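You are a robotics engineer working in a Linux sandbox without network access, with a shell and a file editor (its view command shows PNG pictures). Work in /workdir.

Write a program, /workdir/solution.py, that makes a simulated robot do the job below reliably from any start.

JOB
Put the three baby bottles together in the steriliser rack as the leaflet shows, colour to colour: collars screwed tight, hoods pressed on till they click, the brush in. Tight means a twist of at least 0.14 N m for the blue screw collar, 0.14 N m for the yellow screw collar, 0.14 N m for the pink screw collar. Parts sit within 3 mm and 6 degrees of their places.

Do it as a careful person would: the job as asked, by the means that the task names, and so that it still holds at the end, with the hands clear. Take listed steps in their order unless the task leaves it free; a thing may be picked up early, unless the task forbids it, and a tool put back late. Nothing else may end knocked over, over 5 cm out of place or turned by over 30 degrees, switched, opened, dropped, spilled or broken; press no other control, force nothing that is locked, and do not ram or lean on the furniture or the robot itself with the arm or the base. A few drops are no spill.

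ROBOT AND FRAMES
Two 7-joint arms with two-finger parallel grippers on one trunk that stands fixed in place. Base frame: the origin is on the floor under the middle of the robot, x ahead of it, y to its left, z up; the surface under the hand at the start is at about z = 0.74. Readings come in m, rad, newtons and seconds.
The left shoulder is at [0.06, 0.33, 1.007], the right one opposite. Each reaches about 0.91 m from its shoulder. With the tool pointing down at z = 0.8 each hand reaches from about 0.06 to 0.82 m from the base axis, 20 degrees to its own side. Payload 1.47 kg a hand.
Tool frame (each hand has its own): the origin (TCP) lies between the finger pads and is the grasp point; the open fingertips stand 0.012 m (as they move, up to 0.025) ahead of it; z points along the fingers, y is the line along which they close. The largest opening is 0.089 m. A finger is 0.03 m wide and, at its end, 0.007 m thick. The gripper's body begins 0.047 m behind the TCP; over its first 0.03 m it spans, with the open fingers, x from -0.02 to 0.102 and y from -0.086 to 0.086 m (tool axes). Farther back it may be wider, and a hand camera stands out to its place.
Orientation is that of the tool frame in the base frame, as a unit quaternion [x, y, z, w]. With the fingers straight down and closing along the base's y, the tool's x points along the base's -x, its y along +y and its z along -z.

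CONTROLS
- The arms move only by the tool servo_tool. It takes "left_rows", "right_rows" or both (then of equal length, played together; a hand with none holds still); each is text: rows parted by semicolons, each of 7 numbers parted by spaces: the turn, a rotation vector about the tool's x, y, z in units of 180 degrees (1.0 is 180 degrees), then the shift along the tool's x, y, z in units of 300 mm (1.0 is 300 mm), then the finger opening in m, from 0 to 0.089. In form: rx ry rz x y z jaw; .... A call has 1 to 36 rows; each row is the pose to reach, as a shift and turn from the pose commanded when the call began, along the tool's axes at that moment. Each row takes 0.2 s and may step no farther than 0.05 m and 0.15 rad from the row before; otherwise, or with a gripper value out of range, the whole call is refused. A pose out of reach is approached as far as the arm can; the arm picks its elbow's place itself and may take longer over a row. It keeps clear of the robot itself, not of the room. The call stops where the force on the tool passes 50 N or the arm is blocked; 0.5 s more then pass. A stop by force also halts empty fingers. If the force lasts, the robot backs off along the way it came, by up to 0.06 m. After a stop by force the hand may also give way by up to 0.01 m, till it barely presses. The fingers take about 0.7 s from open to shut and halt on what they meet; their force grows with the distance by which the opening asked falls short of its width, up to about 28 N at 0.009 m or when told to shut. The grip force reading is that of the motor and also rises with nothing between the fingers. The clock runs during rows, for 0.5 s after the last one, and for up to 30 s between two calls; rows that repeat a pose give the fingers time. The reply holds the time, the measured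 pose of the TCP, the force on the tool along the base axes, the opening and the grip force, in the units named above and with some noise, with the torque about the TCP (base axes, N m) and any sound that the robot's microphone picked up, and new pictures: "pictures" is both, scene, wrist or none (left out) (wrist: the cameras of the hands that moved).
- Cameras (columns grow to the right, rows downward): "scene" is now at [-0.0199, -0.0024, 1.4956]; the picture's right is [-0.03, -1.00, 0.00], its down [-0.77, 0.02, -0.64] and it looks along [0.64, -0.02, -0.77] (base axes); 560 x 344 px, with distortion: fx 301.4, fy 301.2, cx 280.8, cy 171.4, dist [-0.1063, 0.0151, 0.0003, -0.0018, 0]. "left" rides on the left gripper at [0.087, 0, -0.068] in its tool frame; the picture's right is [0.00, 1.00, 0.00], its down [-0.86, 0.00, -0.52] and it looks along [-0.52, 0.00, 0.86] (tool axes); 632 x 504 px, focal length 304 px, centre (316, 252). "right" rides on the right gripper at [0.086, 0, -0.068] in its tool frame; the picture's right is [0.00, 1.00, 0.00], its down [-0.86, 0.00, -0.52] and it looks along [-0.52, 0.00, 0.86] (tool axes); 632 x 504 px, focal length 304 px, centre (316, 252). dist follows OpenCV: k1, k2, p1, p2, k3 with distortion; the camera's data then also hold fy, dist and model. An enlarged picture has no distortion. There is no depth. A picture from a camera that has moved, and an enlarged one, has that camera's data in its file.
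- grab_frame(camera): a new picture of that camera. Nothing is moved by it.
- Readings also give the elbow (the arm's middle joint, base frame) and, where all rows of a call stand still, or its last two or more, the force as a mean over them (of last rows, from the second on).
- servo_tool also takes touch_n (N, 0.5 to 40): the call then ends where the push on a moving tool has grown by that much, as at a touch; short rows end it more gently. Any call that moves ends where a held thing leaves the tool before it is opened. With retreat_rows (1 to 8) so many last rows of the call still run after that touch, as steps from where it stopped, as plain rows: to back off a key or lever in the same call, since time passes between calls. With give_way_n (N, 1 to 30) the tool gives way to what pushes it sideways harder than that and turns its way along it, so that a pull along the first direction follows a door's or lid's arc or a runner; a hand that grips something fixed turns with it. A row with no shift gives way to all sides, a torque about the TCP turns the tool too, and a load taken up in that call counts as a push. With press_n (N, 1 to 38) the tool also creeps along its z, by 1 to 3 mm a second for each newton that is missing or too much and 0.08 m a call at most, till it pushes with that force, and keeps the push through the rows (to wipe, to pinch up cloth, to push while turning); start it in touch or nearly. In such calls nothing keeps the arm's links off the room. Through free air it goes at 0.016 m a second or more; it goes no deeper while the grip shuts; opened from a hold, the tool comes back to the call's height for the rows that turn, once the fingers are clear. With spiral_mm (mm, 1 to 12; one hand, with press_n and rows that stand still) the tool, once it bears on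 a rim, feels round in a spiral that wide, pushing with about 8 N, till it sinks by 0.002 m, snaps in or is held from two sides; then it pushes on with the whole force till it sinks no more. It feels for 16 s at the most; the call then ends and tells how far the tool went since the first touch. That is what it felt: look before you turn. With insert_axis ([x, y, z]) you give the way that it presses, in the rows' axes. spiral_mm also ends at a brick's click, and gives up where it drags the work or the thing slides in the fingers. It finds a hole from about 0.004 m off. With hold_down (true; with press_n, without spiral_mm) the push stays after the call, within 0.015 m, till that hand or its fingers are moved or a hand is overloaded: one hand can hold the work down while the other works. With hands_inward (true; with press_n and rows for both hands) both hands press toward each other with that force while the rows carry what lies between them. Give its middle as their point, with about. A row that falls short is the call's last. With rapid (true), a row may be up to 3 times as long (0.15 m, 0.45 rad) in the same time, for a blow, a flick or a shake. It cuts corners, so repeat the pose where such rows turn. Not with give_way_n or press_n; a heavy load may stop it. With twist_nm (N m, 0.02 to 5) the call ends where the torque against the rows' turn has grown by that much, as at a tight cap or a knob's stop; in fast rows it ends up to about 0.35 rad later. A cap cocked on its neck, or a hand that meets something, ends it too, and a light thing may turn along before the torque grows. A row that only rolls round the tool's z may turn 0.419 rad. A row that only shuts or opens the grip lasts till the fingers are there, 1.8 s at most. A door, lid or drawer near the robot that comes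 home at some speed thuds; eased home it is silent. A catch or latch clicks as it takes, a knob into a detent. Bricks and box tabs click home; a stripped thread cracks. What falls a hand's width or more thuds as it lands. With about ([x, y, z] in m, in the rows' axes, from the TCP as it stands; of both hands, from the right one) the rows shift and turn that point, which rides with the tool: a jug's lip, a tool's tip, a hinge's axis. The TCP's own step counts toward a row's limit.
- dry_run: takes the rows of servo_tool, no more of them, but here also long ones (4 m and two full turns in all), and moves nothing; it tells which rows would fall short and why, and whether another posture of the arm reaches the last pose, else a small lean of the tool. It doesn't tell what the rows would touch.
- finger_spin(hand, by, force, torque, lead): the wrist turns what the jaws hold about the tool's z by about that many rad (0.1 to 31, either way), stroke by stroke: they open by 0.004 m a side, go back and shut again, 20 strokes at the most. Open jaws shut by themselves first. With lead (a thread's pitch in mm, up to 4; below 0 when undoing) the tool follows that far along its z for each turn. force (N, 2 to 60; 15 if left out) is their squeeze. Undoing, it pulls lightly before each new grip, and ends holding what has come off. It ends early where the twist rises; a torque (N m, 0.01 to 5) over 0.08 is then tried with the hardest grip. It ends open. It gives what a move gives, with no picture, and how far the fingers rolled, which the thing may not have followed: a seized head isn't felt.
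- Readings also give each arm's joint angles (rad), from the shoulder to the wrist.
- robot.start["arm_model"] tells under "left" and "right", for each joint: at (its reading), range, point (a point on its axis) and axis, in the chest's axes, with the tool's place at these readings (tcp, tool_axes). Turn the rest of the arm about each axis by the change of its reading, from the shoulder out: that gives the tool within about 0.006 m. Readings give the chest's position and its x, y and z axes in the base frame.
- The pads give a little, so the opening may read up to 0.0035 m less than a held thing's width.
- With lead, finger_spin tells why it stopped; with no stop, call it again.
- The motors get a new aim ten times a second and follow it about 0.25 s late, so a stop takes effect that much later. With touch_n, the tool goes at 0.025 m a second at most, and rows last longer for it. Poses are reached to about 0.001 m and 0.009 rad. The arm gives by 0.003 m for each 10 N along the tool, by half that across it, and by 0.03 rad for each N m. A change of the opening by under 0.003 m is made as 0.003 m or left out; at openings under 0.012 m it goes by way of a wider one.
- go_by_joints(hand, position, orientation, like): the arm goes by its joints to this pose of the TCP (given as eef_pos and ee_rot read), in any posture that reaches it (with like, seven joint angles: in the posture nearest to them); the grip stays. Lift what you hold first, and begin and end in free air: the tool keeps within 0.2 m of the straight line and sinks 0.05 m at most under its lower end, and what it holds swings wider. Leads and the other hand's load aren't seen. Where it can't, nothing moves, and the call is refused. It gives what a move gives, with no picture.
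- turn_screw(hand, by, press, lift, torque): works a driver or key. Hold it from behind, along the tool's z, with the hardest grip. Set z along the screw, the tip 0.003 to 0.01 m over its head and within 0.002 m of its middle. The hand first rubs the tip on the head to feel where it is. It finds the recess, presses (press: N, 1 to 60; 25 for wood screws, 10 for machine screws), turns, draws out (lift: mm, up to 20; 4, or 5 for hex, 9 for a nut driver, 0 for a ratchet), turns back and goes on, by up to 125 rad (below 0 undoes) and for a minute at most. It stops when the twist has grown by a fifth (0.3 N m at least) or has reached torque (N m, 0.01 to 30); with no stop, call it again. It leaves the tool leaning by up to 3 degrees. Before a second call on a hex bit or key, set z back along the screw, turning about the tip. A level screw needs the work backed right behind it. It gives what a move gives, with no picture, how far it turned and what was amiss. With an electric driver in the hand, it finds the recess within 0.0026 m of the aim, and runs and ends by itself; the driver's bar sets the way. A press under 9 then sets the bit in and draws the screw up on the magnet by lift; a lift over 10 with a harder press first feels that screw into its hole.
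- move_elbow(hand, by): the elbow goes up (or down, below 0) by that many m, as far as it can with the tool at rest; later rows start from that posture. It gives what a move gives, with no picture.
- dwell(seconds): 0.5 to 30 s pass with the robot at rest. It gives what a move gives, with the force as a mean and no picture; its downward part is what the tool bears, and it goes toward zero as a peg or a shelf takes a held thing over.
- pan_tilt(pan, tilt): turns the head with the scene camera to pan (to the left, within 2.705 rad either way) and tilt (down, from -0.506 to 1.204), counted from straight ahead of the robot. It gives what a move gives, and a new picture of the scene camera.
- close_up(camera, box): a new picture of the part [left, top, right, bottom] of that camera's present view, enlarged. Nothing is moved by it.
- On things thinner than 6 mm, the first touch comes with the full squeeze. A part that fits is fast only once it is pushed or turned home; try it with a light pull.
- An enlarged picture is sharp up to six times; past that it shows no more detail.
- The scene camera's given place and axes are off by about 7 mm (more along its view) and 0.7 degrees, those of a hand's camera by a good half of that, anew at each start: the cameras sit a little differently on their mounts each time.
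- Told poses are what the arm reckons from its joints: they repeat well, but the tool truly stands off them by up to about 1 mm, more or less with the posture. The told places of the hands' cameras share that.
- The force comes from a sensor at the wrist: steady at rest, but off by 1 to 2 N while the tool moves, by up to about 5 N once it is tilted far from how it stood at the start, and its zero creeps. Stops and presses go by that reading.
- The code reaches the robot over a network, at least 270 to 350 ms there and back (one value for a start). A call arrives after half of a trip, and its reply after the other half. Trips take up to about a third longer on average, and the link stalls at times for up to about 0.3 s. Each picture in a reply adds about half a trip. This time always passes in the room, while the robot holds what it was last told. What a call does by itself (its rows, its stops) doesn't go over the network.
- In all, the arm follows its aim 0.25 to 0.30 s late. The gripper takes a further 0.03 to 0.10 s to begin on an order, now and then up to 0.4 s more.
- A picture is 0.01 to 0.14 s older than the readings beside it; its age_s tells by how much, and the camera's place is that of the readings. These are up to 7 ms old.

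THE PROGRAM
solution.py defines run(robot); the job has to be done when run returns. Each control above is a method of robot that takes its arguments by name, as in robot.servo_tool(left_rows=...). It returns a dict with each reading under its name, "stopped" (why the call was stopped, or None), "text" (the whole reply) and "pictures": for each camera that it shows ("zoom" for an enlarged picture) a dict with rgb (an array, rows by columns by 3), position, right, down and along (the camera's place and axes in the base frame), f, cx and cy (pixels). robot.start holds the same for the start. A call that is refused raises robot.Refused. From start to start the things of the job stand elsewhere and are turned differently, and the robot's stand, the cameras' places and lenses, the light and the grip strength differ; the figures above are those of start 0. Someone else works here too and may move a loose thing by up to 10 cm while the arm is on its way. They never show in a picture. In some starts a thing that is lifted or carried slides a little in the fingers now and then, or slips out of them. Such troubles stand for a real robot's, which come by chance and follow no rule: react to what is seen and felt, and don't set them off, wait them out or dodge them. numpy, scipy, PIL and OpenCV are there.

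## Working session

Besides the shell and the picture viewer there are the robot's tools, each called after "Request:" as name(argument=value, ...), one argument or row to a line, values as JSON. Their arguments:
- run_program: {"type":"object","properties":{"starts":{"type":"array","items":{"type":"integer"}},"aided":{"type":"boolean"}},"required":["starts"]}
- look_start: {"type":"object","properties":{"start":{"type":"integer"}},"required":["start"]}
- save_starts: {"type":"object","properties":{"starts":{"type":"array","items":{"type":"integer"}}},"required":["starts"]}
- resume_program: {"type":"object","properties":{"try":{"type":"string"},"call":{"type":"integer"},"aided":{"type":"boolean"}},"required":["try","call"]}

Start 0 reads:
clock: 0.0
left_eef_pos: [0.4368, 0.1515, 0.9948]
left_ee_rot: [0.001, 1.0, 0.001, 0.0]
left_ft_force: [0.0, 0.0, 0.0]
left_moment: [0.0, 0.0, 0.0]
left_grip_width: 0.0887
left_finger_force: 0.1
left_joint angles: [0.691, -0.197, -0.23, 2.166, -0.051, 1.169, -2.66]
left_elbow: [0.062, 0.3439, 1.3039]
right_eef_pos: [0.4142, -0.206, 1.0313]
right_ee_rot: [0.0, 1.0, 0.0, 0.0]
right_ft_force: [0.0, 0.0, 0.0]
right_moment: [0.0, 0.0, 0.0]
right_grip_width: 0.0887
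right_finger_force: 0.1
right_joint angles: [1.386, -0.574, -0.833, 2.187, -0.421, 1.384, -2.417]
right_elbow: [0.0749, -0.4642, 1.272]
chest position: [0.0, -0.0, 1.0071]
chest axes: [[1.0, 0.0004, 0.0], [-0.0004, 1.0, 0.0], [0.0, 0.0, 1.0]]
head pan, tilt: [-0.03, 0.876]
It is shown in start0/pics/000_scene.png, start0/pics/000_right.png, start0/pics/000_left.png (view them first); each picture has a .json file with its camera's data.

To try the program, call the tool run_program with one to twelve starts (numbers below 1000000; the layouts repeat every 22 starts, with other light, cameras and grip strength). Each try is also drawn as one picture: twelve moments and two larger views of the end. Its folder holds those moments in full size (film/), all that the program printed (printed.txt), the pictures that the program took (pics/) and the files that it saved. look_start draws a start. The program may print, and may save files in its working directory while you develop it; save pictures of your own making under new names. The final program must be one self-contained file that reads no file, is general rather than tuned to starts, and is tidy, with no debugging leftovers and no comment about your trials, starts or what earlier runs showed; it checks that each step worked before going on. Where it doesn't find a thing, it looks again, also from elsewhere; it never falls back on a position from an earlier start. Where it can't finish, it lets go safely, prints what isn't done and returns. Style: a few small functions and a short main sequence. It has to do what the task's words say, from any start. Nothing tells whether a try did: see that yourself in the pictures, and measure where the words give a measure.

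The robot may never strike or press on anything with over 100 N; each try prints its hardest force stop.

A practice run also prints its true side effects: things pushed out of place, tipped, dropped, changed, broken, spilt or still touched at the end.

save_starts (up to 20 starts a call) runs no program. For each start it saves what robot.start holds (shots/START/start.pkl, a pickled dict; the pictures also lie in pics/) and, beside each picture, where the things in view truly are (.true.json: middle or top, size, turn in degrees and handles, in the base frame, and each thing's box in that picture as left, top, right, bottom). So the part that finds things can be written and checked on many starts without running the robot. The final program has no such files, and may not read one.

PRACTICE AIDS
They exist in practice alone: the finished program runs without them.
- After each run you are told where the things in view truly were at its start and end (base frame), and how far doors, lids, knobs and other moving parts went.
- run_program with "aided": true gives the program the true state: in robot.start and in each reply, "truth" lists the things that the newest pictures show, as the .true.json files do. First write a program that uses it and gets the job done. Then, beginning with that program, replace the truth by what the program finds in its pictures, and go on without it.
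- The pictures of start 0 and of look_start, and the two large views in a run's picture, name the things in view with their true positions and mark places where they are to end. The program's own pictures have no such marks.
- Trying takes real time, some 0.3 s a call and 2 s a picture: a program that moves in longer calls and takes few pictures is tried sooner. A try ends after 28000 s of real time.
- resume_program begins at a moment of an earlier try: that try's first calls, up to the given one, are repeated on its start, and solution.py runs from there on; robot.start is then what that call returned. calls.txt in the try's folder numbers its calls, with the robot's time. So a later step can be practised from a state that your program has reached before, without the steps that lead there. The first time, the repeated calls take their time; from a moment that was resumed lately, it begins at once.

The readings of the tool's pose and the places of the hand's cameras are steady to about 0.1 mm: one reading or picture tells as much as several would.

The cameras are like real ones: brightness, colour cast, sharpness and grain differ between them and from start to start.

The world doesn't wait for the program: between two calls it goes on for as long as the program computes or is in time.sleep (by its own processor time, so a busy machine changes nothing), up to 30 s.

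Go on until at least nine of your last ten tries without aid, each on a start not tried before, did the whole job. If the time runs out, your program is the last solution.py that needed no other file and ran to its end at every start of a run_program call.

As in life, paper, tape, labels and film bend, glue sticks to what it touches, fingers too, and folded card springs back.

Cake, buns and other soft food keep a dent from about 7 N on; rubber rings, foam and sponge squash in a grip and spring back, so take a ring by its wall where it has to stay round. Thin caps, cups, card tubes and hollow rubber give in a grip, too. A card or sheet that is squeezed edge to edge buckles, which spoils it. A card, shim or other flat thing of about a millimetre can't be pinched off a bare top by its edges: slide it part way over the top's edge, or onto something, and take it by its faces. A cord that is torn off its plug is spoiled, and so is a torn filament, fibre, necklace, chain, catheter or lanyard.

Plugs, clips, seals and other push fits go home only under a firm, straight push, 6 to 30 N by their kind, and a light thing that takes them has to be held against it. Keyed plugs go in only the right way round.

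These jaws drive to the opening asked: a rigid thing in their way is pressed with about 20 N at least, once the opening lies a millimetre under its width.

```bash
cd /workdir; ls -laR . | head -50; cat start0/pics/*.json; nproc; free -g; python3 -V; pip list 2>/dev/null
```

```text
.:
total 16
drwxr-xr-x  4 agent agent 4096 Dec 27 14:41 .
drwxr-xr-x 22 root  root  4096 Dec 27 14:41 ..
drwxr-xr-x  2 agent agent 4096 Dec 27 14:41 pics
drwxr-xr-x  3 agent agent 4096 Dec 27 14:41 start0

./pics:
total 8
drwxr-xr-x 2 agent agent 4096 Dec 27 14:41 .
drwxr-xr-x 4 agent agent 4096 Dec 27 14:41 ..

./start0:
total 12
drwxr-xr-x 3 agent agent 4096 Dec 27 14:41 .
drwxr-xr-x 4 agent agent 4096 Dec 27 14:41 ..
drwxr-xr-x 2 agent agent 4096 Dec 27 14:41 pics

./start0/pics:
total 1160
drwxr-xr-x 2 agent agent   4096 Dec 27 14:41 .
drwxr-xr-x 3 agent agent   4096 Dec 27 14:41 ..
-rw-r--r-- 1 agent agent    193 Jan  1  1970 000_left.json
-rw-r--r-- 1 agent agent 398590 Jan  1  1970 000_left.png
-rw-r--r-- 1 agent agent    197 Jan  1  1970 000_right.json
-rw-r--r-- 1 agent agent 469532 Jan  1  1970 000_right.png
-rw-r--r-- 1 agent agent    280 Jan  1  1970 000_scene.json
-rw-r--r-- 1 agent agent 290959 Jan  1  1970 000_scene.png
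{"position": [0.35, 0.1519, 1.0628], "right": [0.0005, 1.0, 0.0015], "down": [0.8552, -0.0012, 0.5183], "along": [0.5183, 0.0009, -0.8552], "f": 303.9, "cx": 316.0, "cy": 252.0, "age_s": 0.017}{"position": [0.3281, -0.2051, 1.0985], "right": [-0.0016, 1.0, -0.0003], "down": [0.8555, 0.0016, 0.5177], "along": [0.5177, 0.0006, -0.8555], "f": 303.9, "cx": 316.0, "cy": 252.0, "age_s": 0.044}{"position": [-0.0199, -0.0024, 1.4956], "right": [-0.0291, -0.9996, 0.0], "down": [-0.7675, 0.0223, -0.6406], "along": [0.6404, -0.0186, -0.7679], "f": 301.4, "cx": 280.8, "cy": 171.4, "fy": 301.2, "dist": [-0.1063, 0.0151, 0.0003, -0.0018, 0], "model": "radial", "age_s": 0.034}2
               total        used        free      shared  buff/cache   available
Mem:               3           0           3           0           0           3
Swap:              0           0           0
Python 3.13.15
```

View /workdir/start0/pics/000_scene.png

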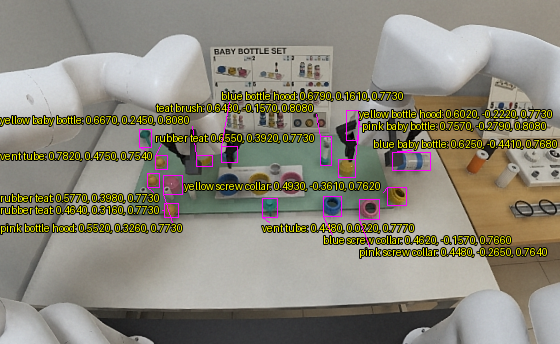

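View /workdir/start0/pics/000_right.png

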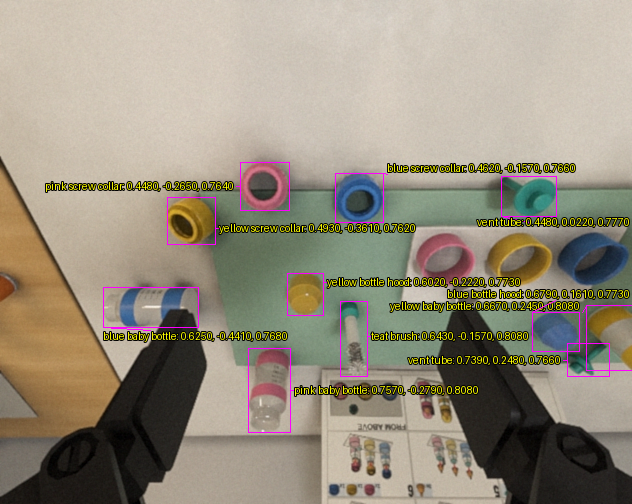

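View /workdir/start0/pics/000_left.png

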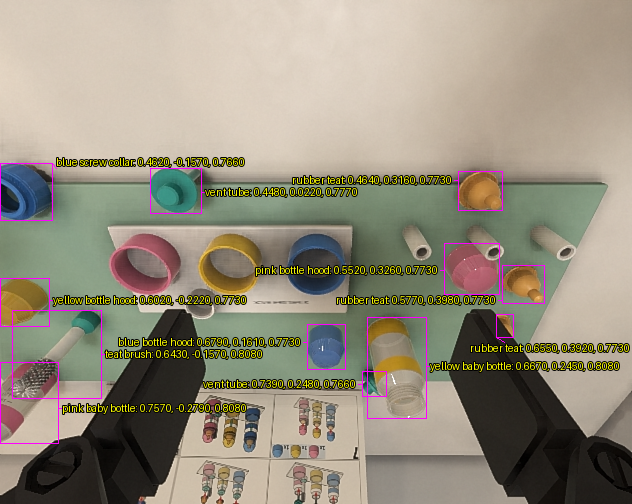

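Request:
save_starts(
  starts=[0,1,2,3,4,5,6,7,8,9,10,11,12,13,14,15,16,17,18,19],
)

```text
shots/0: start.pkl, pics/000_scene.true.json, pics/000_right.true.json, pics/000_left.true.json
shots/1: start.pkl, pics/000_scene.true.json, pics/000_right.true.json, pics/000_left.true.json
shots/2: start.pkl, pics/000_scene.true.json, pics/000_right.true.json, pics/000_left.true.json
shots/3: start.pkl, pics/000_scene.true.json, pics/000_right.true.json, pics/000_left.true.json
shots/4: start.pkl, pics/000_scene.true.json, pics/000_right.true.json, pics/000_left.true.json
shots/5: start.pkl, pics/000_scene.true.json, pics/000_right.true.json, pics/000_left.true.json
shots/6: start.pkl, pics/000_scene.true.json, pics/000_right.true.json, pics/000_left.true.json
shots/7: start.pkl, pics/000_scene.true.json, pics/000_right.true.json, pics/000_left.true.json
shots/8: start.pkl, pics/000_scene.true.json, pics/000_right.true.json, pics/000_left.true.json
shots/9: start.pkl, pics/000_scene.true.json, pics/000_right.true.json, pics/000_left.true.json
shots/10: start.pkl, pics/000_scene.true.json, pics/000_right.true.json, pics/000_left.true.json
shots/11: start.pkl, pics/000_scene.true.json, pics/000_right.true.json, pics/000_left.true.json
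shots/12: start.pkl, pics/000_scene.true.json, pics/000_right.true.json, pics/000_left.true.json
shots/13: start.pkl, pics/000_scene.true.json, pics/000_right.true.json, pics/000_left.true.json
shots/14: start.pkl, pics/000_scene.true.json, pics/000_right.true.json, pics/000_left.true.json
shots/15: start.pkl, pics/000_scene.true.json, pics/000_right.true.json, pics/000_left.true.json
shots/16: start.pkl, pics/000_scene.true.json, pics/000_right.true.json, pics/000_left.true.json
shots/17: start.pkl, pics/000_scene.true.json, pics/000_right.true.json, pics/000_left.true.json
shots/18: start.pkl, pics/000_scene.true.json, pics/000_right.true.json, pics/000_left.true.json
shots/19: start.pkl, pics/000_scene.true.json, pics/000_right.true.json, pics/000_left.true.json
```

Request:
save_starts(
  starts=[20,21],
)

```text
shots/20: start.pkl, pics/000_scene.true.json, pics/000_right.true.json, pics/000_left.true.json
shots/21: start.pkl, pics/000_scene.true.json, pics/000_right.true.json, pics/000_left.true.json
```

View /workdir/shots/0/pics/000_scene.png

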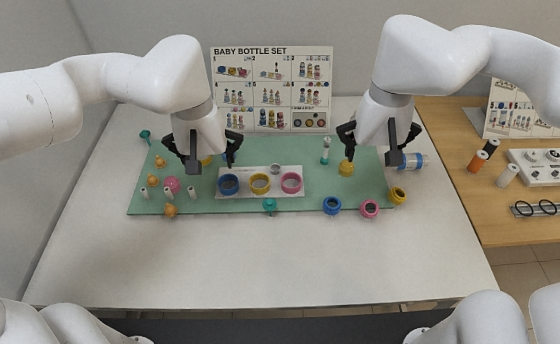

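```bash
cd /workdir; cat > solution.py <<'EOF'
import numpy as np
from PIL import Image
def run(robot):
    print([m for m in dir(robot) if not m.startswith('_')])
    def save(r,name,key='zoom'):
        p=r['pictures'][key]
        print(name,{a:(b if a!='rgb' else b.shape) for a,b in p.items()})
        Image.fromarray(p['rgb']).save(name+'.png')
    r=robot.close_up(camera='scene',box=[205,40,340,140]); save(r,'leaf_all'); print(r['text'])
    for i in range(3):
        for j in range(3):
            l=208+j*41; t=53+i*26
            r=robot.close_up(camera='scene',box=[l,t,l+46,t+30]); save(r,f'leaf_{i}{j}')
    r=robot.close_up(camera='left',box=[100,200,370,340]); save(r,'rack')
    r=robot.close_up(camera='left',box=[380,160,600,340]); save(r,'pegs')
    r=robot.close_up(camera='left',box=[170,380,380,504]); save(r,'leafl')
    print(robot.start.get('truth'))
EOF
```

```text
(no output)
```

Request:
run_program(
  starts=[0],
  aided=true,
)

```text
start 0: the program ran to its end; ended at 9 s after 13 calls; force stops 0; side effects: none; picture: runs/003_start0/film.png
truly, at the start (base frame, m): blue baby bottle middle [0.625, -0.441, 0.768], turned 180.0 degrees; vent tube middle [0.739, 0.248, 0.766], turned 45.0 degrees; rubber teat middle [0.577, 0.398, 0.773], turned -179.0 degrees; yellow baby bottle middle [0.667, 0.245, 0.808], turned 89.0 degrees; vent tube middle [0.448, 0.022, 0.777], turned -136.0 degrees; rubber teat middle [0.655, 0.392, 0.773], turned 11.0 degrees; pink baby bottle middle [0.757, -0.279, 0.808], turned -118.0 degrees; vent tube middle [0.782, 0.475, 0.754], turned -56.0 degrees; rubber teat middle [0.464, 0.316, 0.773], turned 25.0 degrees; teat brush middle [0.643, -0.157, 0.808], turned -163.0 degrees; blue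 screw collar middle [0.462, -0.157, 0.766], turned 25.0 degrees; blue bottle hood middle [0.679, 0.161, 0.773], turned -109.0 degrees; yellow screw collar middle [0.493, -0.361, 0.762], turned 17.0 degrees; yellow bottle hood middle [0.602, -0.222, 0.773], turned 67.0 degrees; pink screw collar middle [0.448, -0.265, 0.764], turned 138.0 degrees; pink bottle hood middle [0.552, 0.326, 0.773], turned -2.0 degrees
truly, at the end (base frame, m): blue baby bottle middle [0.625, -0.441, 0.768], turned 180.0 degrees; vent tube middle [0.739, 0.248, 0.766], turned 45.0 degrees; rubber teat middle [0.577, 0.398, 0.773], turned -179.0 degrees; yellow baby bottle middle [0.667, 0.245, 0.808], turned 89.0 degrees; vent tube middle [0.448, 0.022, 0.777], turned -136.0 degrees; rubber teat middle [0.655, 0.392, 0.773], turned 11.0 degrees; pink baby bottle middle [0.757, -0.279, 0.808], turned -118.0 degrees; vent tube middle [0.782, 0.475, 0.754], turned -56.0 degrees; rubber teat middle [0.464, 0.316, 0.773], turned 25.0 degrees; teat brush middle [0.643, -0.157, 0.808], turned -163.0 degrees; blue screw collar middle [0.462, -0.157, 0.766], turned 25.0 degrees; blue bottle hood middle [0.679, 0.161, 0.773], turned -109.0 degrees; yellow screw collar middle [0.493, -0.361, 0.762], turned 17.0 degrees; yellow bottle hood middle [0.602, -0.222, 0.773], turned 67.0 degrees; pink screw collar middle [0.448, -0.265, 0.764], turned 138.0 degrees; pink bottle hood middle [0.552, 0.326, 0.773], turned -2.0 degrees
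015,  0.5183]), 'along': array([ 5.183e-01,  8.000e-04, -8.552e-01]), 'f': 914.6, 'cx': 439.4, 'cy': -254.4, 'age_s': 0.044, 'rgb': (504, 632, 3)}
[{'name': 'blue baby bottle', 'centre': [0.625, -0.441, 0.768], 'size': [0.055, 0.055, 0.112], 'yaw': 180.0, 'tilt': 90, 'foot_top_z': [0.737, 0.798]}, {'name': 'vent tube', 'centre': [0.739, 0.248, 0.766], 'size': [0.041, 0.041, 0.075], 'yaw': 45.0, 'tilt': 74, 'foot_top_z': [0.732, 0.799]}, {'name': 'rubber teat', 'centre': [0.577, 0.398, 0.773], 'size': [0.04, 0.04, 0.042], 'yaw': -179.0, 'tilt': 0, 'foot_top_z': [0.752, 0.794]}, {'name': 'yellow baby bottle', 'centre': [0.667, 0.245, 0.808], 'size': [0.055, 0.055, 0.112], 'yaw': 89.0, 'tilt': 0, 'foot_top_z': [0.752, 0.864]}, {'name': 'vent tube', 'centre': [0.448, 0.022, 0.777], 'size': [0.041, 0.041, 0.075], 'yaw': -136.0, 'tilt': 0, 'foot_top_z': [0.74, 0.815]}, {'name': 'rubber teat', 'centre': [0.655, 0.392, 0.773], 'size': [0.04, 0.04, 0.042], 'yaw': 11.0, 'tilt': 0, 'foot_top_z': [0.752, 0.794]}, {'name': 'pink baby bottle', 'centre': [0.757, -0.279, 0.808], 'size': [0.055, 0.055, 0.112], 'yaw': -118.0, 'tilt': 0, 'foot_top_z': [0.752, 0.864]}, {'name': 'vent tube', 'centre': [0.782, 0.475, 0.754], 'size': [0.041, 0.041, 0.075], 'yaw': -56.0, 'tilt': 74, 'foot_top_z': [0.72, 0.787]}, {'name': 'rubber teat', 'centre': [0.464, 0.316, 0.773], 'size': [0.04, 0.04, 0.042], 'yaw': 25.0, 'tilt': 0, 'foot_top_z': [0.752, 0.794]}, {'name': 'teat brush', 'centre': [0.643, -0.157, 0.808], 'size': [0.028, 0.028, 0.112], 'yaw': -163.0, 'tilt': 0, 'foot_top_z': [0.752, 0.864]}, {'name': 'blue screw collar', 'centre': [0.462, -0.157, 0.766], 'size': [0.052, 0.052, 0.029], 'yaw': 25.0, 'tilt': 0, 'foot_top_z': [0.752, 0.781]}, {'name': 'blue bottle hood', 'centre': [0.679, 0.161, 0.773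], 'size': [0.049, 0.049, 0.043], 'yaw': -109.0, 'tilt': 0, 'foot_top_z': [0.752, 0.795]}, {'name': 'yellow screw collar', 'centre': [0.493, -0.361, 0.762], 'size': [0.052, 0.052, 0.029], 'yaw': 17.0, 'tilt': 20, 'foot_top_z': [0.738, 0.787]}, {'name': 'yellow bottle hood', 'centre': [0.602, -0.222, 0.773], 'size': [0.049, 0.049, 0.043], 'yaw': 67.0, 'tilt': 0, 'foot_top_z': [0.752, 0.795]}, {'name': 'pink screw collar', 'centre': [0.448, -0.265, 0.764], 'size': [0.052, 0.052, 0.029], 'yaw': 138.0, 'tilt': 24, 'foot_top_z': [0.736, 0.792]}, {'name': 'pink bottle hood', 'centre': [0.552, 0.326, 0.773], 'size': [0.049, 0.049, 0.043], 'yaw': -2.0, 'tilt': 0, 'foot_top_z': [0.752, 0.795]}]
```

```bash
cd /workdir; ls -R runs; cat runs/003_start0/printed.txt | cut -c1-400; cat runs/003_start0/calls.txt
```

```text
runs:
003_start0

runs/003_start0:
calls.txt
film
film.png
leaf_00.png
leaf_01.png
leaf_02.png
leaf_10.png
leaf_11.png
leaf_12.png
leaf_20.png
leaf_21.png
leaf_22.png
leaf_all.png
leafl.png
pegs.png
pics
printed.txt
rack.png
solution.py

runs/003_start0/film:
00_0s.png
01_0s.png
02_0s.png
03_6s.png
04_6s.png
05_6s.png
06_6s.png
07_6s.png
08_6s.png
09_9s.png
10_9s.png
11_9s.png

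runs/003_start0/pics:
000_left.json
000_left.png
000_right.json
000_right.png
000_scene.json
000_scene.png
001_zoom.json
001_zoom.png
002_zoom.json
002_zoom.png
003_zoom.json
003_zoom.png
004_zoom.json
004_zoom.png
005_zoom.json
005_zoom.png
006_zoom.json
006_zoom.png
007_zoom.json
007_zoom.png
008_zoom.json
008_zoom.png
009_zoom.json
009_zoom.png
011_zoom.json
011_zoom.png
012_zoom.json
012_zoom.png
013_zoom.json
013_zoom.png
014_zoom.json
014_zoom.png
['Refused', 'start']
leaf_all {'position': array([-0.0199, -0.0024,  1.4956]), 'right': array([-0.0295, -0.9996,  0.    ]), 'down': array([-0.7675,  0.0227, -0.6406]), 'along': array([ 0.6404, -0.0189, -0.7679]), 'f': 999.7, 'cx': 307.8, 'cy': 448.0, 'age_s': 0.033, 'rgb': (344, 560, 3)}
3.32 times; it has an f, cx and cy of its own
leaf_00 {'position': array([-0.0199, -0.0024,  1.4956]), 'right': array([-0.0295, -0.9996,  0.    ]), 'down': array([-0.7675,  0.0226, -0.6406]), 'along': array([ 0.6404, -0.0189, -0.7678]), 'f': 3251.4, 'cx': 826.6, 'cy': 1306.9, 'age_s': 0.024, 'rgb': (344, 560, 3)}
leaf_01 {'position': array([-0.0199, -0.0024,  1.4956]), 'right': array([-0.0295, -0.9996,  0.    ]), 'down': array([-0.7675,  0.0226, -0.6406]), 'along': array([ 0.6404, -0.0189, -0.7678]), 'f': 3309.6, 'cx': 376.9, 'cy': 1324.2, 'age_s': 0.019, 'rgb': (344, 560, 3)}
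leaf_02 {'position': array([-0.0199, -0.0024,  1.4956]), 'right': array([-0.0295, -0.9996,  0.    ]), 'down': array([-0.7675,  0.0226, -0.6406]), 'along': array([ 0.6404, -0.0189, -0.7678]), 'f': 3261.0, 'cx': -76.4, 'cy': 1309.8, 'age_s': 0.034, 'rgb': (344, 560, 3)}
leaf_10 {'position': array([-0.0199, -0.0024,  1.4956]), 'right': array([-0.0295, -0.9996,  0.    ]), 'down': array([-0.7675,  0.0226, -0.6406]), 'along': array([ 0.6404, -0.0189, -0.7678]), 'f': 3319.6, 'cx': 835.0, 'cy': 1034.9, 'age_s': 0.015, 'rgb': (344, 560, 3)}
leaf_11 {'position': array([-0.0199, -0.0024,  1.4956]), 'right': array([-0.0295, -0.9996,  0.    ]), 'down': array([-0.7675,  0.0226, -0.6406]), 'along': array([ 0.6404, -0.0189, -0.7678]), 'f': 3370.0, 'cx': 379.1, 'cy': 1045.4, 'age_s': 0.043, 'rgb': (344, 560, 3)}
leaf_12 {'position': array([-0.0199, -0.0024,  1.4956]), 'right': array([-0.0295, -0.9996,  0.    ]), 'down': array([-0.7675,  0.0226, -0.6406]), 'along': array([ 0.6404, -0.0189, -0.7678]), 'f': 3339.6, 'cx': -81.9, 'cy': 1039.1, 'age_s': 0.024, 'rgb': (344, 560, 3)}
leaf_20 {'position': array([-0.0199, -0.0024,  1.4956]), 'right': array([-0.0295, -0.9996,  0.    ]), 'down': array([-0.7675,  0.0226, -0.6406]), 'along': array([ 0.6404, -0.0189, -0.7678]), 'f': 3380.3, 'cx': 842.5, 'cy': 753.2, 'age_s': 0.043, 'rgb': (344, 560, 3)}
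leaf_21 {'position': array([-0.0199, -0.0024,  1.4956]), 'right': array([-0.0295, -0.9996,  0.    ]), 'down': array([-0.7675,  0.0226, -0.6406]), 'along': array([ 0.6404, -0.0189, -0.7678]), 'f': 3411.5, 'cx': 379.8, 'cy': 756.9, 'age_s': 0.044, 'rgb': (344, 560, 3)}
leaf_22 {'position': array([-0.0199, -0.0024,  1.4956]), 'right': array([-0.0295, -0.9996,  0.    ]), 'down': array([-0.7675,  0.0226, -0.6406]), 'along': array([ 0.6404, -0.0189, -0.7678]), 'f': 3390.6, 'cx': -85.8, 'cy': 754.5, 'age_s': 0.015, 'rgb': (344, 560, 3)}
rack {'position': array([0.3501, 0.1518, 1.0628]), 'right': array([9.0e-04, 1.0e+00, 1.5e-03]), 'down': array([ 0.8552, -0.0015,  0.5183]), 'along': array([ 5.183e-01,  8.000e-04, -8.552e-01]), 'f': 711.3, 'cx': 505.6, 'cy': 209.9, 'age_s': 0.032, 'rgb': (504, 632, 3)}
pegs {'position': array([0.3501, 0.1518, 1.0628]), 'right': array([8.0e-04, 1.0e+00, 1.4e-03]), 'down': array([ 0.8552, -0.0014,  0.5183]), 'along': array([ 5.183e-01,  7.000e-04, -8.552e-01]), 'f': 850.9, 'cx': -171.2, 'cy': 257.6, 'age_s': 0.043, 'rgb': (504, 632, 3)}
leafl {'position': array([0.3501, 0.1518, 1.0628]), 'right': array([9.0e-04, 1.0e+00, 1.5e-03]), 'down': array([ 0.8552, -0.0015,  0.5183]), 'along': array([ 5.183e-01,  8.000e-04, -8.552e-01]), 'f': 914.6, 'cx': 439.4, 'cy': -254.4, 'age_s': 0.044, 'rgb': (504, 632, 3)}
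[{'name': 'blue baby bottle', 'centre': [0.625, -0.441, 0.768], 'size': [0.055, 0.055, 0.112], 'yaw': 180.0, 'tilt': 90, 'foot_top_z': [0.737, 0.798]}, {'name': 'vent tube', 'centre': [0.739, 0.248, 0.766], 'size': [0.041, 0.041, 0.075], 'yaw': 45.0, 'tilt': 74, 'foot_top_z': [0.732, 0.799]}, {'name': 'rubber teat', 'centre': [0.577, 0.398, 0.773], 'size': [0.04, 0.04, 0.042], 'yaw': -179.0, 'tilt
1 0.2 s close_up
2 1.0 s close_up
3 1.7 s close_up
4 2.3 s close_up
5 3.0 s close_up
6 3.6 s close_up
7 4.4 s close_up
8 5.0 s close_up
9 5.7 s close_up
10 6.4 s close_up
11 7.2 s close_up
12 8.0 s close_up
13 8.7 s close_up
```

```bash
cd /workdir/runs/003_start0; python3 -c "
from PIL import Image
im=Image.new('RGB',(560*3,344*3))
for i in range(3):
  for j in range(3):
    im.paste(Image.open(f'leaf_{i}{j}.png'),(560*j,344*i))
im.save('/workdir/leaf.png')
"
```

```text
(no output)
```

View /workdir/leaf.png

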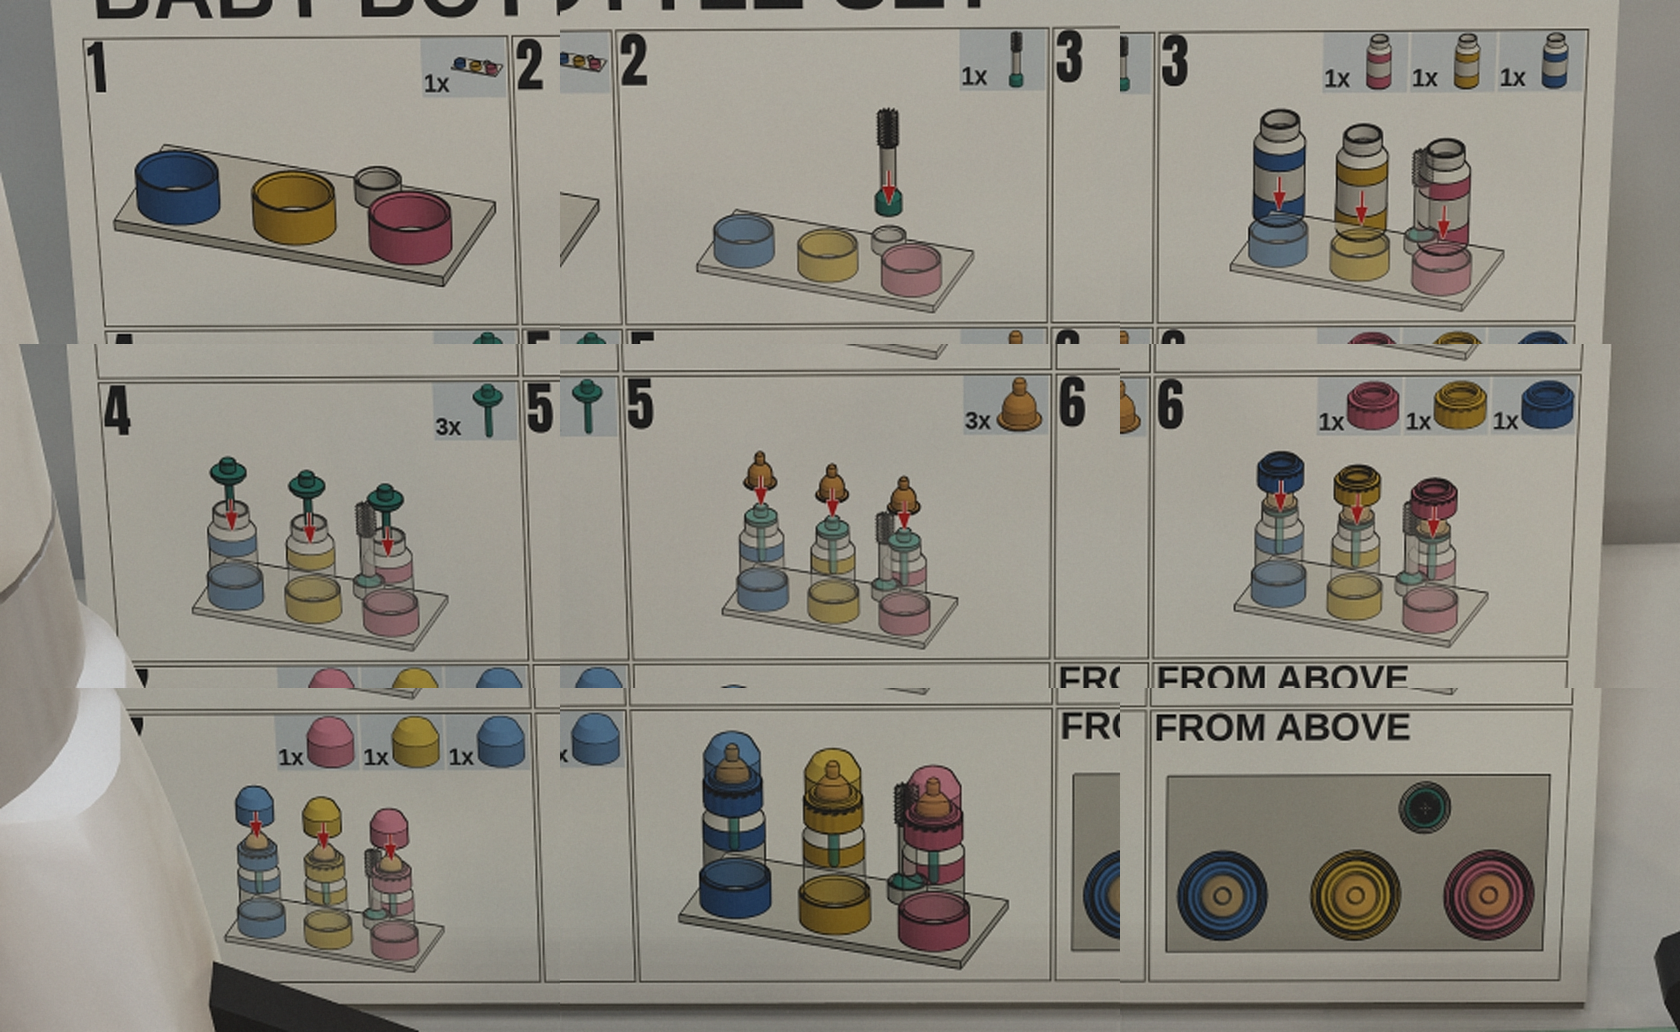

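View /workdir/runs/003_start0/film.png

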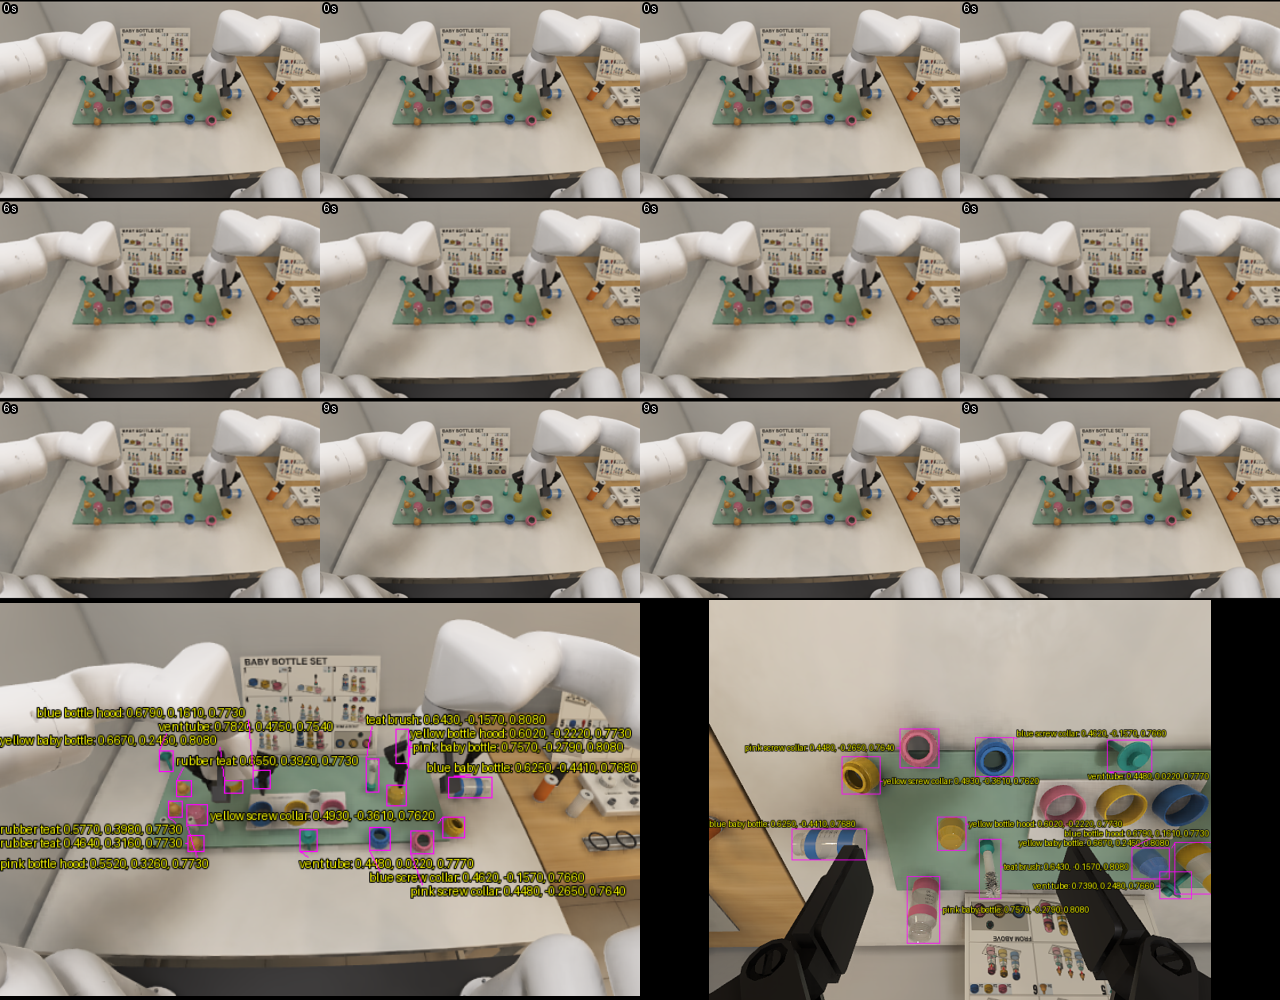

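```bash
cd /workdir; python3 -c "
from PIL import Image
im=Image.new('RGB',(632*2,504))
im.paste(Image.open('runs/003_start0/rack.png'),(0,0))
im.paste(Image.open('runs/003_start0/pegs.png'),(632,0))
im.save('v.png')
for part in range(2):
  im=Image.new('RGB',(400*2*2,170*2*3))
  for k in range(6):
    s=part*6+k
    a=Image.open(f'shots/{s}/pics/000_scene.png').crop((80,80,480,250)).resize((800,340),Image.LANCZOS)
    im.paste(a,(800*(k%2),340*(k//2)))
  im.save(f'm{part}.png')
"
python3 - <<'EOF'
import json
for s in range(22):
    th={}
    for c in ('scene','left','right'):
        for t in json.load(open(f'/workdir/shots/{s}/pics/000_{c}.true.json'))['things']:
            th[(t['name'],tuple(t['centre']))]=t
    print('--',s,len(th))
    if s<8:
      for k in sorted(th):
        t=th[k]; print('  ',t['name'],t['centre'],t['yaw'],t['tilt'],t['foot_top_z'])
EOF
```

```text
-- 0 16
   blue baby bottle [0.625, -0.441, 0.768] 180.0 90 [0.737, 0.798]
   blue bottle hood [0.679, 0.161, 0.773] -109.0 0 [0.752, 0.795]
   blue screw collar [0.462, -0.157, 0.766] 25.0 0 [0.752, 0.781]
   pink baby bottle [0.757, -0.279, 0.808] -118.0 0 [0.752, 0.864]
   pink bottle hood [0.552, 0.326, 0.773] -2.0 0 [0.752, 0.795]
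   pink screw collar [0.448, -0.265, 0.764] 138.0 24 [0.736, 0.792]
   rubber teat [0.464, 0.316, 0.773] 25.0 0 [0.752, 0.794]
   rubber teat [0.577, 0.398, 0.773] -179.0 0 [0.752, 0.794]
   rubber teat [0.655, 0.392, 0.773] 11.0 0 [0.752, 0.794]
   teat brush [0.643, -0.157, 0.808] -163.0 0 [0.752, 0.864]
   vent tube [0.448, 0.022, 0.777] -136.0 0 [0.74, 0.815]
   vent tube [0.739, 0.248, 0.766] 45.0 74 [0.732, 0.799]
   vent tube [0.782, 0.475, 0.754] -56.0 74 [0.72, 0.787]
   yellow baby bottle [0.667, 0.245, 0.808] 89.0 0 [0.752, 0.864]
   yellow bottle hood [0.602, -0.222, 0.773] 67.0 0 [0.752, 0.795]
   yellow screw collar [0.493, -0.361, 0.762] 17.0 20 [0.738, 0.787]
-- 1 16
   blue baby bottle [0.681, -0.312, 0.808] 89.0 0 [0.752, 0.864]
   blue bottle hood [0.683, 0.042, 0.773] -148.0 0 [0.752, 0.795]
   blue screw collar [0.501, -0.137, 0.766] 119.0 0 [0.752, 0.781]
   pink baby bottle [0.69, -0.046, 0.808] 170.0 0 [0.752, 0.864]
   pink bottle hood [0.763, 0.434, 0.773] 176.0 0 [0.752, 0.795]
   pink screw collar [0.616, -0.222, 0.766] 178.0 0 [0.752, 0.781]
   rubber teat [0.414, 0.332, 0.752] -103.0 111 [0.723, 0.782]
   rubber teat [0.626, 0.263, 0.773] -25.0 0 [0.752, 0.794]
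   rubber teat [0.793, 0.352, 0.768] 4.0 30 [0.739, 0.796]
   teat brush [0.823, -0.209, 0.796] 30.0 0 [0.74, 0.852]
   vent tube [0.452, 0.02, 0.777] -169.0 0 [0.74, 0.815]
   vent tube [0.553, 0.405, 0.766] -168.0 74 [0.736, 0.796]
   vent tube [0.672, 0.414, 0.766] -51.0 74 [0.736, 0.796]
   yellow baby bottle [0.677, 0.178, 0.808] -173.0 0 [0.752, 0.864]
   yellow bottle hood [0.614, -0.298, 0.773] -88.0 0 [0.752, 0.795]
   yellow screw collar [0.464, -0.347, 0.762] -77.0 19 [0.736, 0.788]
-- 2 16
   blue baby bottle [0.689, -0.193, 0.808] -36.0 0 [0.752, 0.864]
   blue bottle hood [0.723, 0.093, 0.773] 90.0 0 [0.752, 0.795]
   blue screw collar [0.446, -0.248, 0.763] -90.0 22 [0.74, 0.786]
   pink baby bottle [0.712, -0.37, 0.808] -145.0 0 [0.752, 0.864]
   pink bottle hood [0.789, 0.356, 0.77] 171.0 28 [0.738, 0.802]
   pink screw collar [0.443, -0.023, 0.762] -105.0 19 [0.738, 0.786]
   rubber teat [0.439, 0.337, 0.767] -26.0 23 [0.737, 0.796]
   rubber teat [0.722, -0.012, 0.773] 123.0 0 [0.752, 0.794]
   rubber teat [0.733, 0.28, 0.773] -160.0 0 [0.752, 0.794]
   teat brush [0.757, -0.099, 0.808] -32.0 0 [0.752, 0.864]
   vent tube [0.609, 0.409, 0.777] -6.0 0 [0.74, 0.815]
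   vent tube [0.649, 0.195, 0.766] -152.0 74 [0.732, 0.799]
   vent tube [0.673, 0.339, 0.766] -145.0 74 [0.732, 0.799]
   yellow baby bottle [0.723, 0.193, 0.808] -90.0 0 [0.752, 0.864]
   yellow bottle hood [0.443, -0.364, 0.769] 23.0 23 [0.737, 0.801]
   yellow screw collar [0.463, -0.162, 0.766] 94.0 0 [0.752, 0.781]
-- 3 16
   blue baby bottle [0.741, -0.156, 0.808] 77.0 0 [0.752, 0.864]
   blue bottle hood [0.693, 0.167, 0.773] -7.0 0 [0.752, 0.795]
   blue screw collar [0.451, -0.268, 0.765] 135.0 27 [0.735, 0.794]
   pink baby bottle [0.751, -0.275, 0.808] 178.0 0 [0.752, 0.864]
   pink bottle hood [0.72, 0.371, 0.773] -10.0 0 [0.752, 0.795]
   pink screw collar [0.621, -0.233, 0.766] -114.0 0 [0.752, 0.781]
   rubber teat [0.443, 0.032, 0.768] 138.0 28 [0.736, 0.799]
   rubber teat [0.464, 0.214, 0.773] 76.0 0 [0.752, 0.794]
   rubber teat [0.638, 0.422, 0.773] -146.0 0 [0.752, 0.794]
   teat brush [0.737, -0.333, 0.808] 10.0 0 [0.752, 0.864]
   vent tube [0.466, 0.123, 0.759] -72.0 86 [0.732, 0.785]
   vent tube [0.539, 0.443, 0.759] -166.0 86 [0.728, 0.789]
   vent tube [0.549, 0.256, 0.766] 152.0 74 [0.732, 0.799]
   yellow baby bottle [0.603, 0.336, 0.808] -108.0 0 [0.752, 0.864]
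   yellow bottle hood [0.745, 0.038, 0.773] 117.0 0 [0.752, 0.795]
   yellow screw collar [0.467, -0.136, 0.766] -54.0 0 [0.752, 0.781]
-- 4 16
   blue baby bottle [0.728, -0.152, 0.808] 83.0 0 [0.752, 0.864]
   blue bottle hood [0.589, 0.283, 0.773] -50.0 0 [0.752, 0.795]
   blue screw collar [0.539, -0.226, 0.766] -157.0 0 [0.752, 0.781]
   pink baby bottle [0.657, -0.302, 0.808] 123.0 0 [0.752, 0.864]
   pink bottle hood [0.691, 0.295, 0.773] 11.0 0 [0.752, 0.795]
   pink screw collar [0.445, -0.234, 0.763] 2.0 21 [0.74, 0.786]
   rubber teat [0.439, 0.199, 0.767] 24.0 23 [0.737, 0.796]
   rubber teat [0.465, -0.039, 0.773] 18.0 0 [0.752, 0.794]
   rubber teat [0.647, 0.366, 0.773] -4.0 0 [0.752, 0.794]
   teat brush [0.736, -0.367, 0.808] -15.0 0 [0.752, 0.864]
   vent tube [0.538, 0.366, 0.766] 66.0 74 [0.736, 0.796]
   vent tube [0.701, 0.216, 0.766] -113.0 74 [0.736, 0.796]
   vent tube [0.736, -0.041, 0.766] -128.0 74 [0.736, 0.796]
   yellow baby bottle [0.77, 0.381, 0.808] 27.0 0 [0.752, 0.864]
   yellow bottle hood [0.613, -0.175, 0.773] 93.0 0 [0.752, 0.795]
   yellow screw collar [0.571, -0.361, 0.766] 23.0 0 [0.752, 0.781]
-- 5 16
   blue baby bottle [0.711, -0.199, 0.808] 6.0 0 [0.752, 0.864]
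   blue bottle hood [0.643, 0.217, 0.773] -165.0 0 [0.752, 0.795]
   blue screw collar [0.554, -0.341, 0.766] 175.0 0 [0.752, 0.781]
   pink baby bottle [0.82, -0.32, 0.796] -58.0 0 [0.74, 0.852]
   pink bottle hood [0.725, 0.065, 0.773] 9.0 0 [0.752, 0.795]
   pink screw collar [0.446, -0.274, 0.763] -88.0 22 [0.739, 0.786]
   rubber teat [0.438, 0.31, 0.767] 92.0 22 [0.739, 0.794]
   rubber teat [0.557, 0.274, 0.773] 3.0 0 [0.752, 0.794]
   rubber teat [0.606, 0.129, 0.773] -1.0 0 [0.752, 0.794]
   teat brush [0.755, -0.281, 0.808] -175.0 0 [0.752, 0.864]
   vent tube [0.463, 0.207, 0.766] 4.0 74 [0.732, 0.799]
   vent tube [0.53, 0.341, 0.766] 96.0 74 [0.732, 0.799]
   vent tube [0.669, 0.352, 0.76] 17.0 62 [0.718, 0.802]
   yellow baby bottle [0.754, 0.32, 0.808] -170.0 0 [0.752, 0.864]
   yellow bottle hood [0.634, -0.406, 0.773] 46.0 0 [0.752, 0.795]
   yellow screw collar [0.445, -0.379, 0.763] -68.0 21 [0.737, 0.788]
-- 6 16
   blue baby bottle [0.729, -0.141, 0.808] -111.0 0 [0.752, 0.864]
   blue bottle hood [0.649, 0.213, 0.773] 84.0 0 [0.752, 0.795]
   blue screw collar [0.473, -0.343, 0.766] 76.0 0 [0.752, 0.781]
   pink baby bottle [0.699, -0.358, 0.808] 15.0 0 [0.752, 0.864]
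   pink bottle hood [0.733, 0.391, 0.773] 30.0 0 [0.752, 0.795]
   pink screw collar [0.6, -0.407, 0.764] -161.0 24 [0.737, 0.79]
   rubber teat [0.439, -0.044, 0.767] -108.0 23 [0.738, 0.796]
   rubber teat [0.442, 0.307, 0.767] 174.0 27 [0.739, 0.796]
   rubber teat [0.724, 0.287, 0.773] 9.0 0 [0.752, 0.794]
   teat brush [0.723, -0.077, 0.808] 90.0 0 [0.752, 0.864]
   vent tube [0.524, 0.413, 0.777] 41.0 0 [0.74, 0.815]
   vent tube [0.655, 0.305, 0.766] 16.0 74 [0.736, 0.796]
   vent tube [0.663, 0.06, 0.766] 3.0 74 [0.736, 0.796]
   yellow baby bottle [0.603, 0.389, 0.808] 117.0 0 [0.752, 0.864]
   yellow bottle hood [0.59, -0.31, 0.773] -149.0 0 [0.752, 0.795]
   yellow screw collar [0.513, -0.221, 0.766] -36.0 0 [0.752, 0.781]
-- 7 16
   blue baby bottle [0.727, -0.112, 0.808] -14.0 0 [0.752, 0.864]
   blue bottle hood [0.759, 0.384, 0.773] 32.0 0 [0.752, 0.795]
   blue screw collar [0.469, -0.133, 0.766] 142.0 0 [0.752, 0.781]
   pink baby bottle [0.697, -0.246, 0.808] 79.0 0 [0.752, 0.864]
   pink bottle hood [0.442, 0.19, 0.769] -2.0 22 [0.739, 0.798]
   pink screw collar [0.608, -0.092, 0.766] 90.0 0 [0.752, 0.781]
   rubber teat [0.491, 0.338, 0.773] -165.0 0 [0.752, 0.794]
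   rubber teat [0.569, 0.275, 0.773] 83.0 0 [0.752, 0.794]
   rubber teat [0.681, 0.381, 0.773] 15.0 0 [0.752, 0.794]
   teat brush [0.723, 0.023, 0.808] 90.0 0 [0.752, 0.864]
   vent tube [0.451, 0.074, 0.777] -28.0 0 [0.74, 0.815]
   vent tube [0.642, 0.311, 0.766] 127.0 74 [0.736, 0.796]
   vent tube [0.706, 0.464, 0.766] 96.0 74 [0.736, 0.796]
   yellow baby bottle [0.693, 0.088, 0.808] 15.0 0 [0.752, 0.864]
   yellow bottle hood [0.609, -0.294, 0.773] 117.0 0 [0.752, 0.795]
   yellow screw collar [0.516, -0.263, 0.766] 84.0 0 [0.752, 0.781]
-- 8 16
-- 9 16
-- 10 16
-- 11 16
-- 12 16
-- 13 16
-- 14 16
-- 15 16
-- 16 16
-- 17 16
-- 18 16
-- 19 16
-- 20 16
-- 21 16
```

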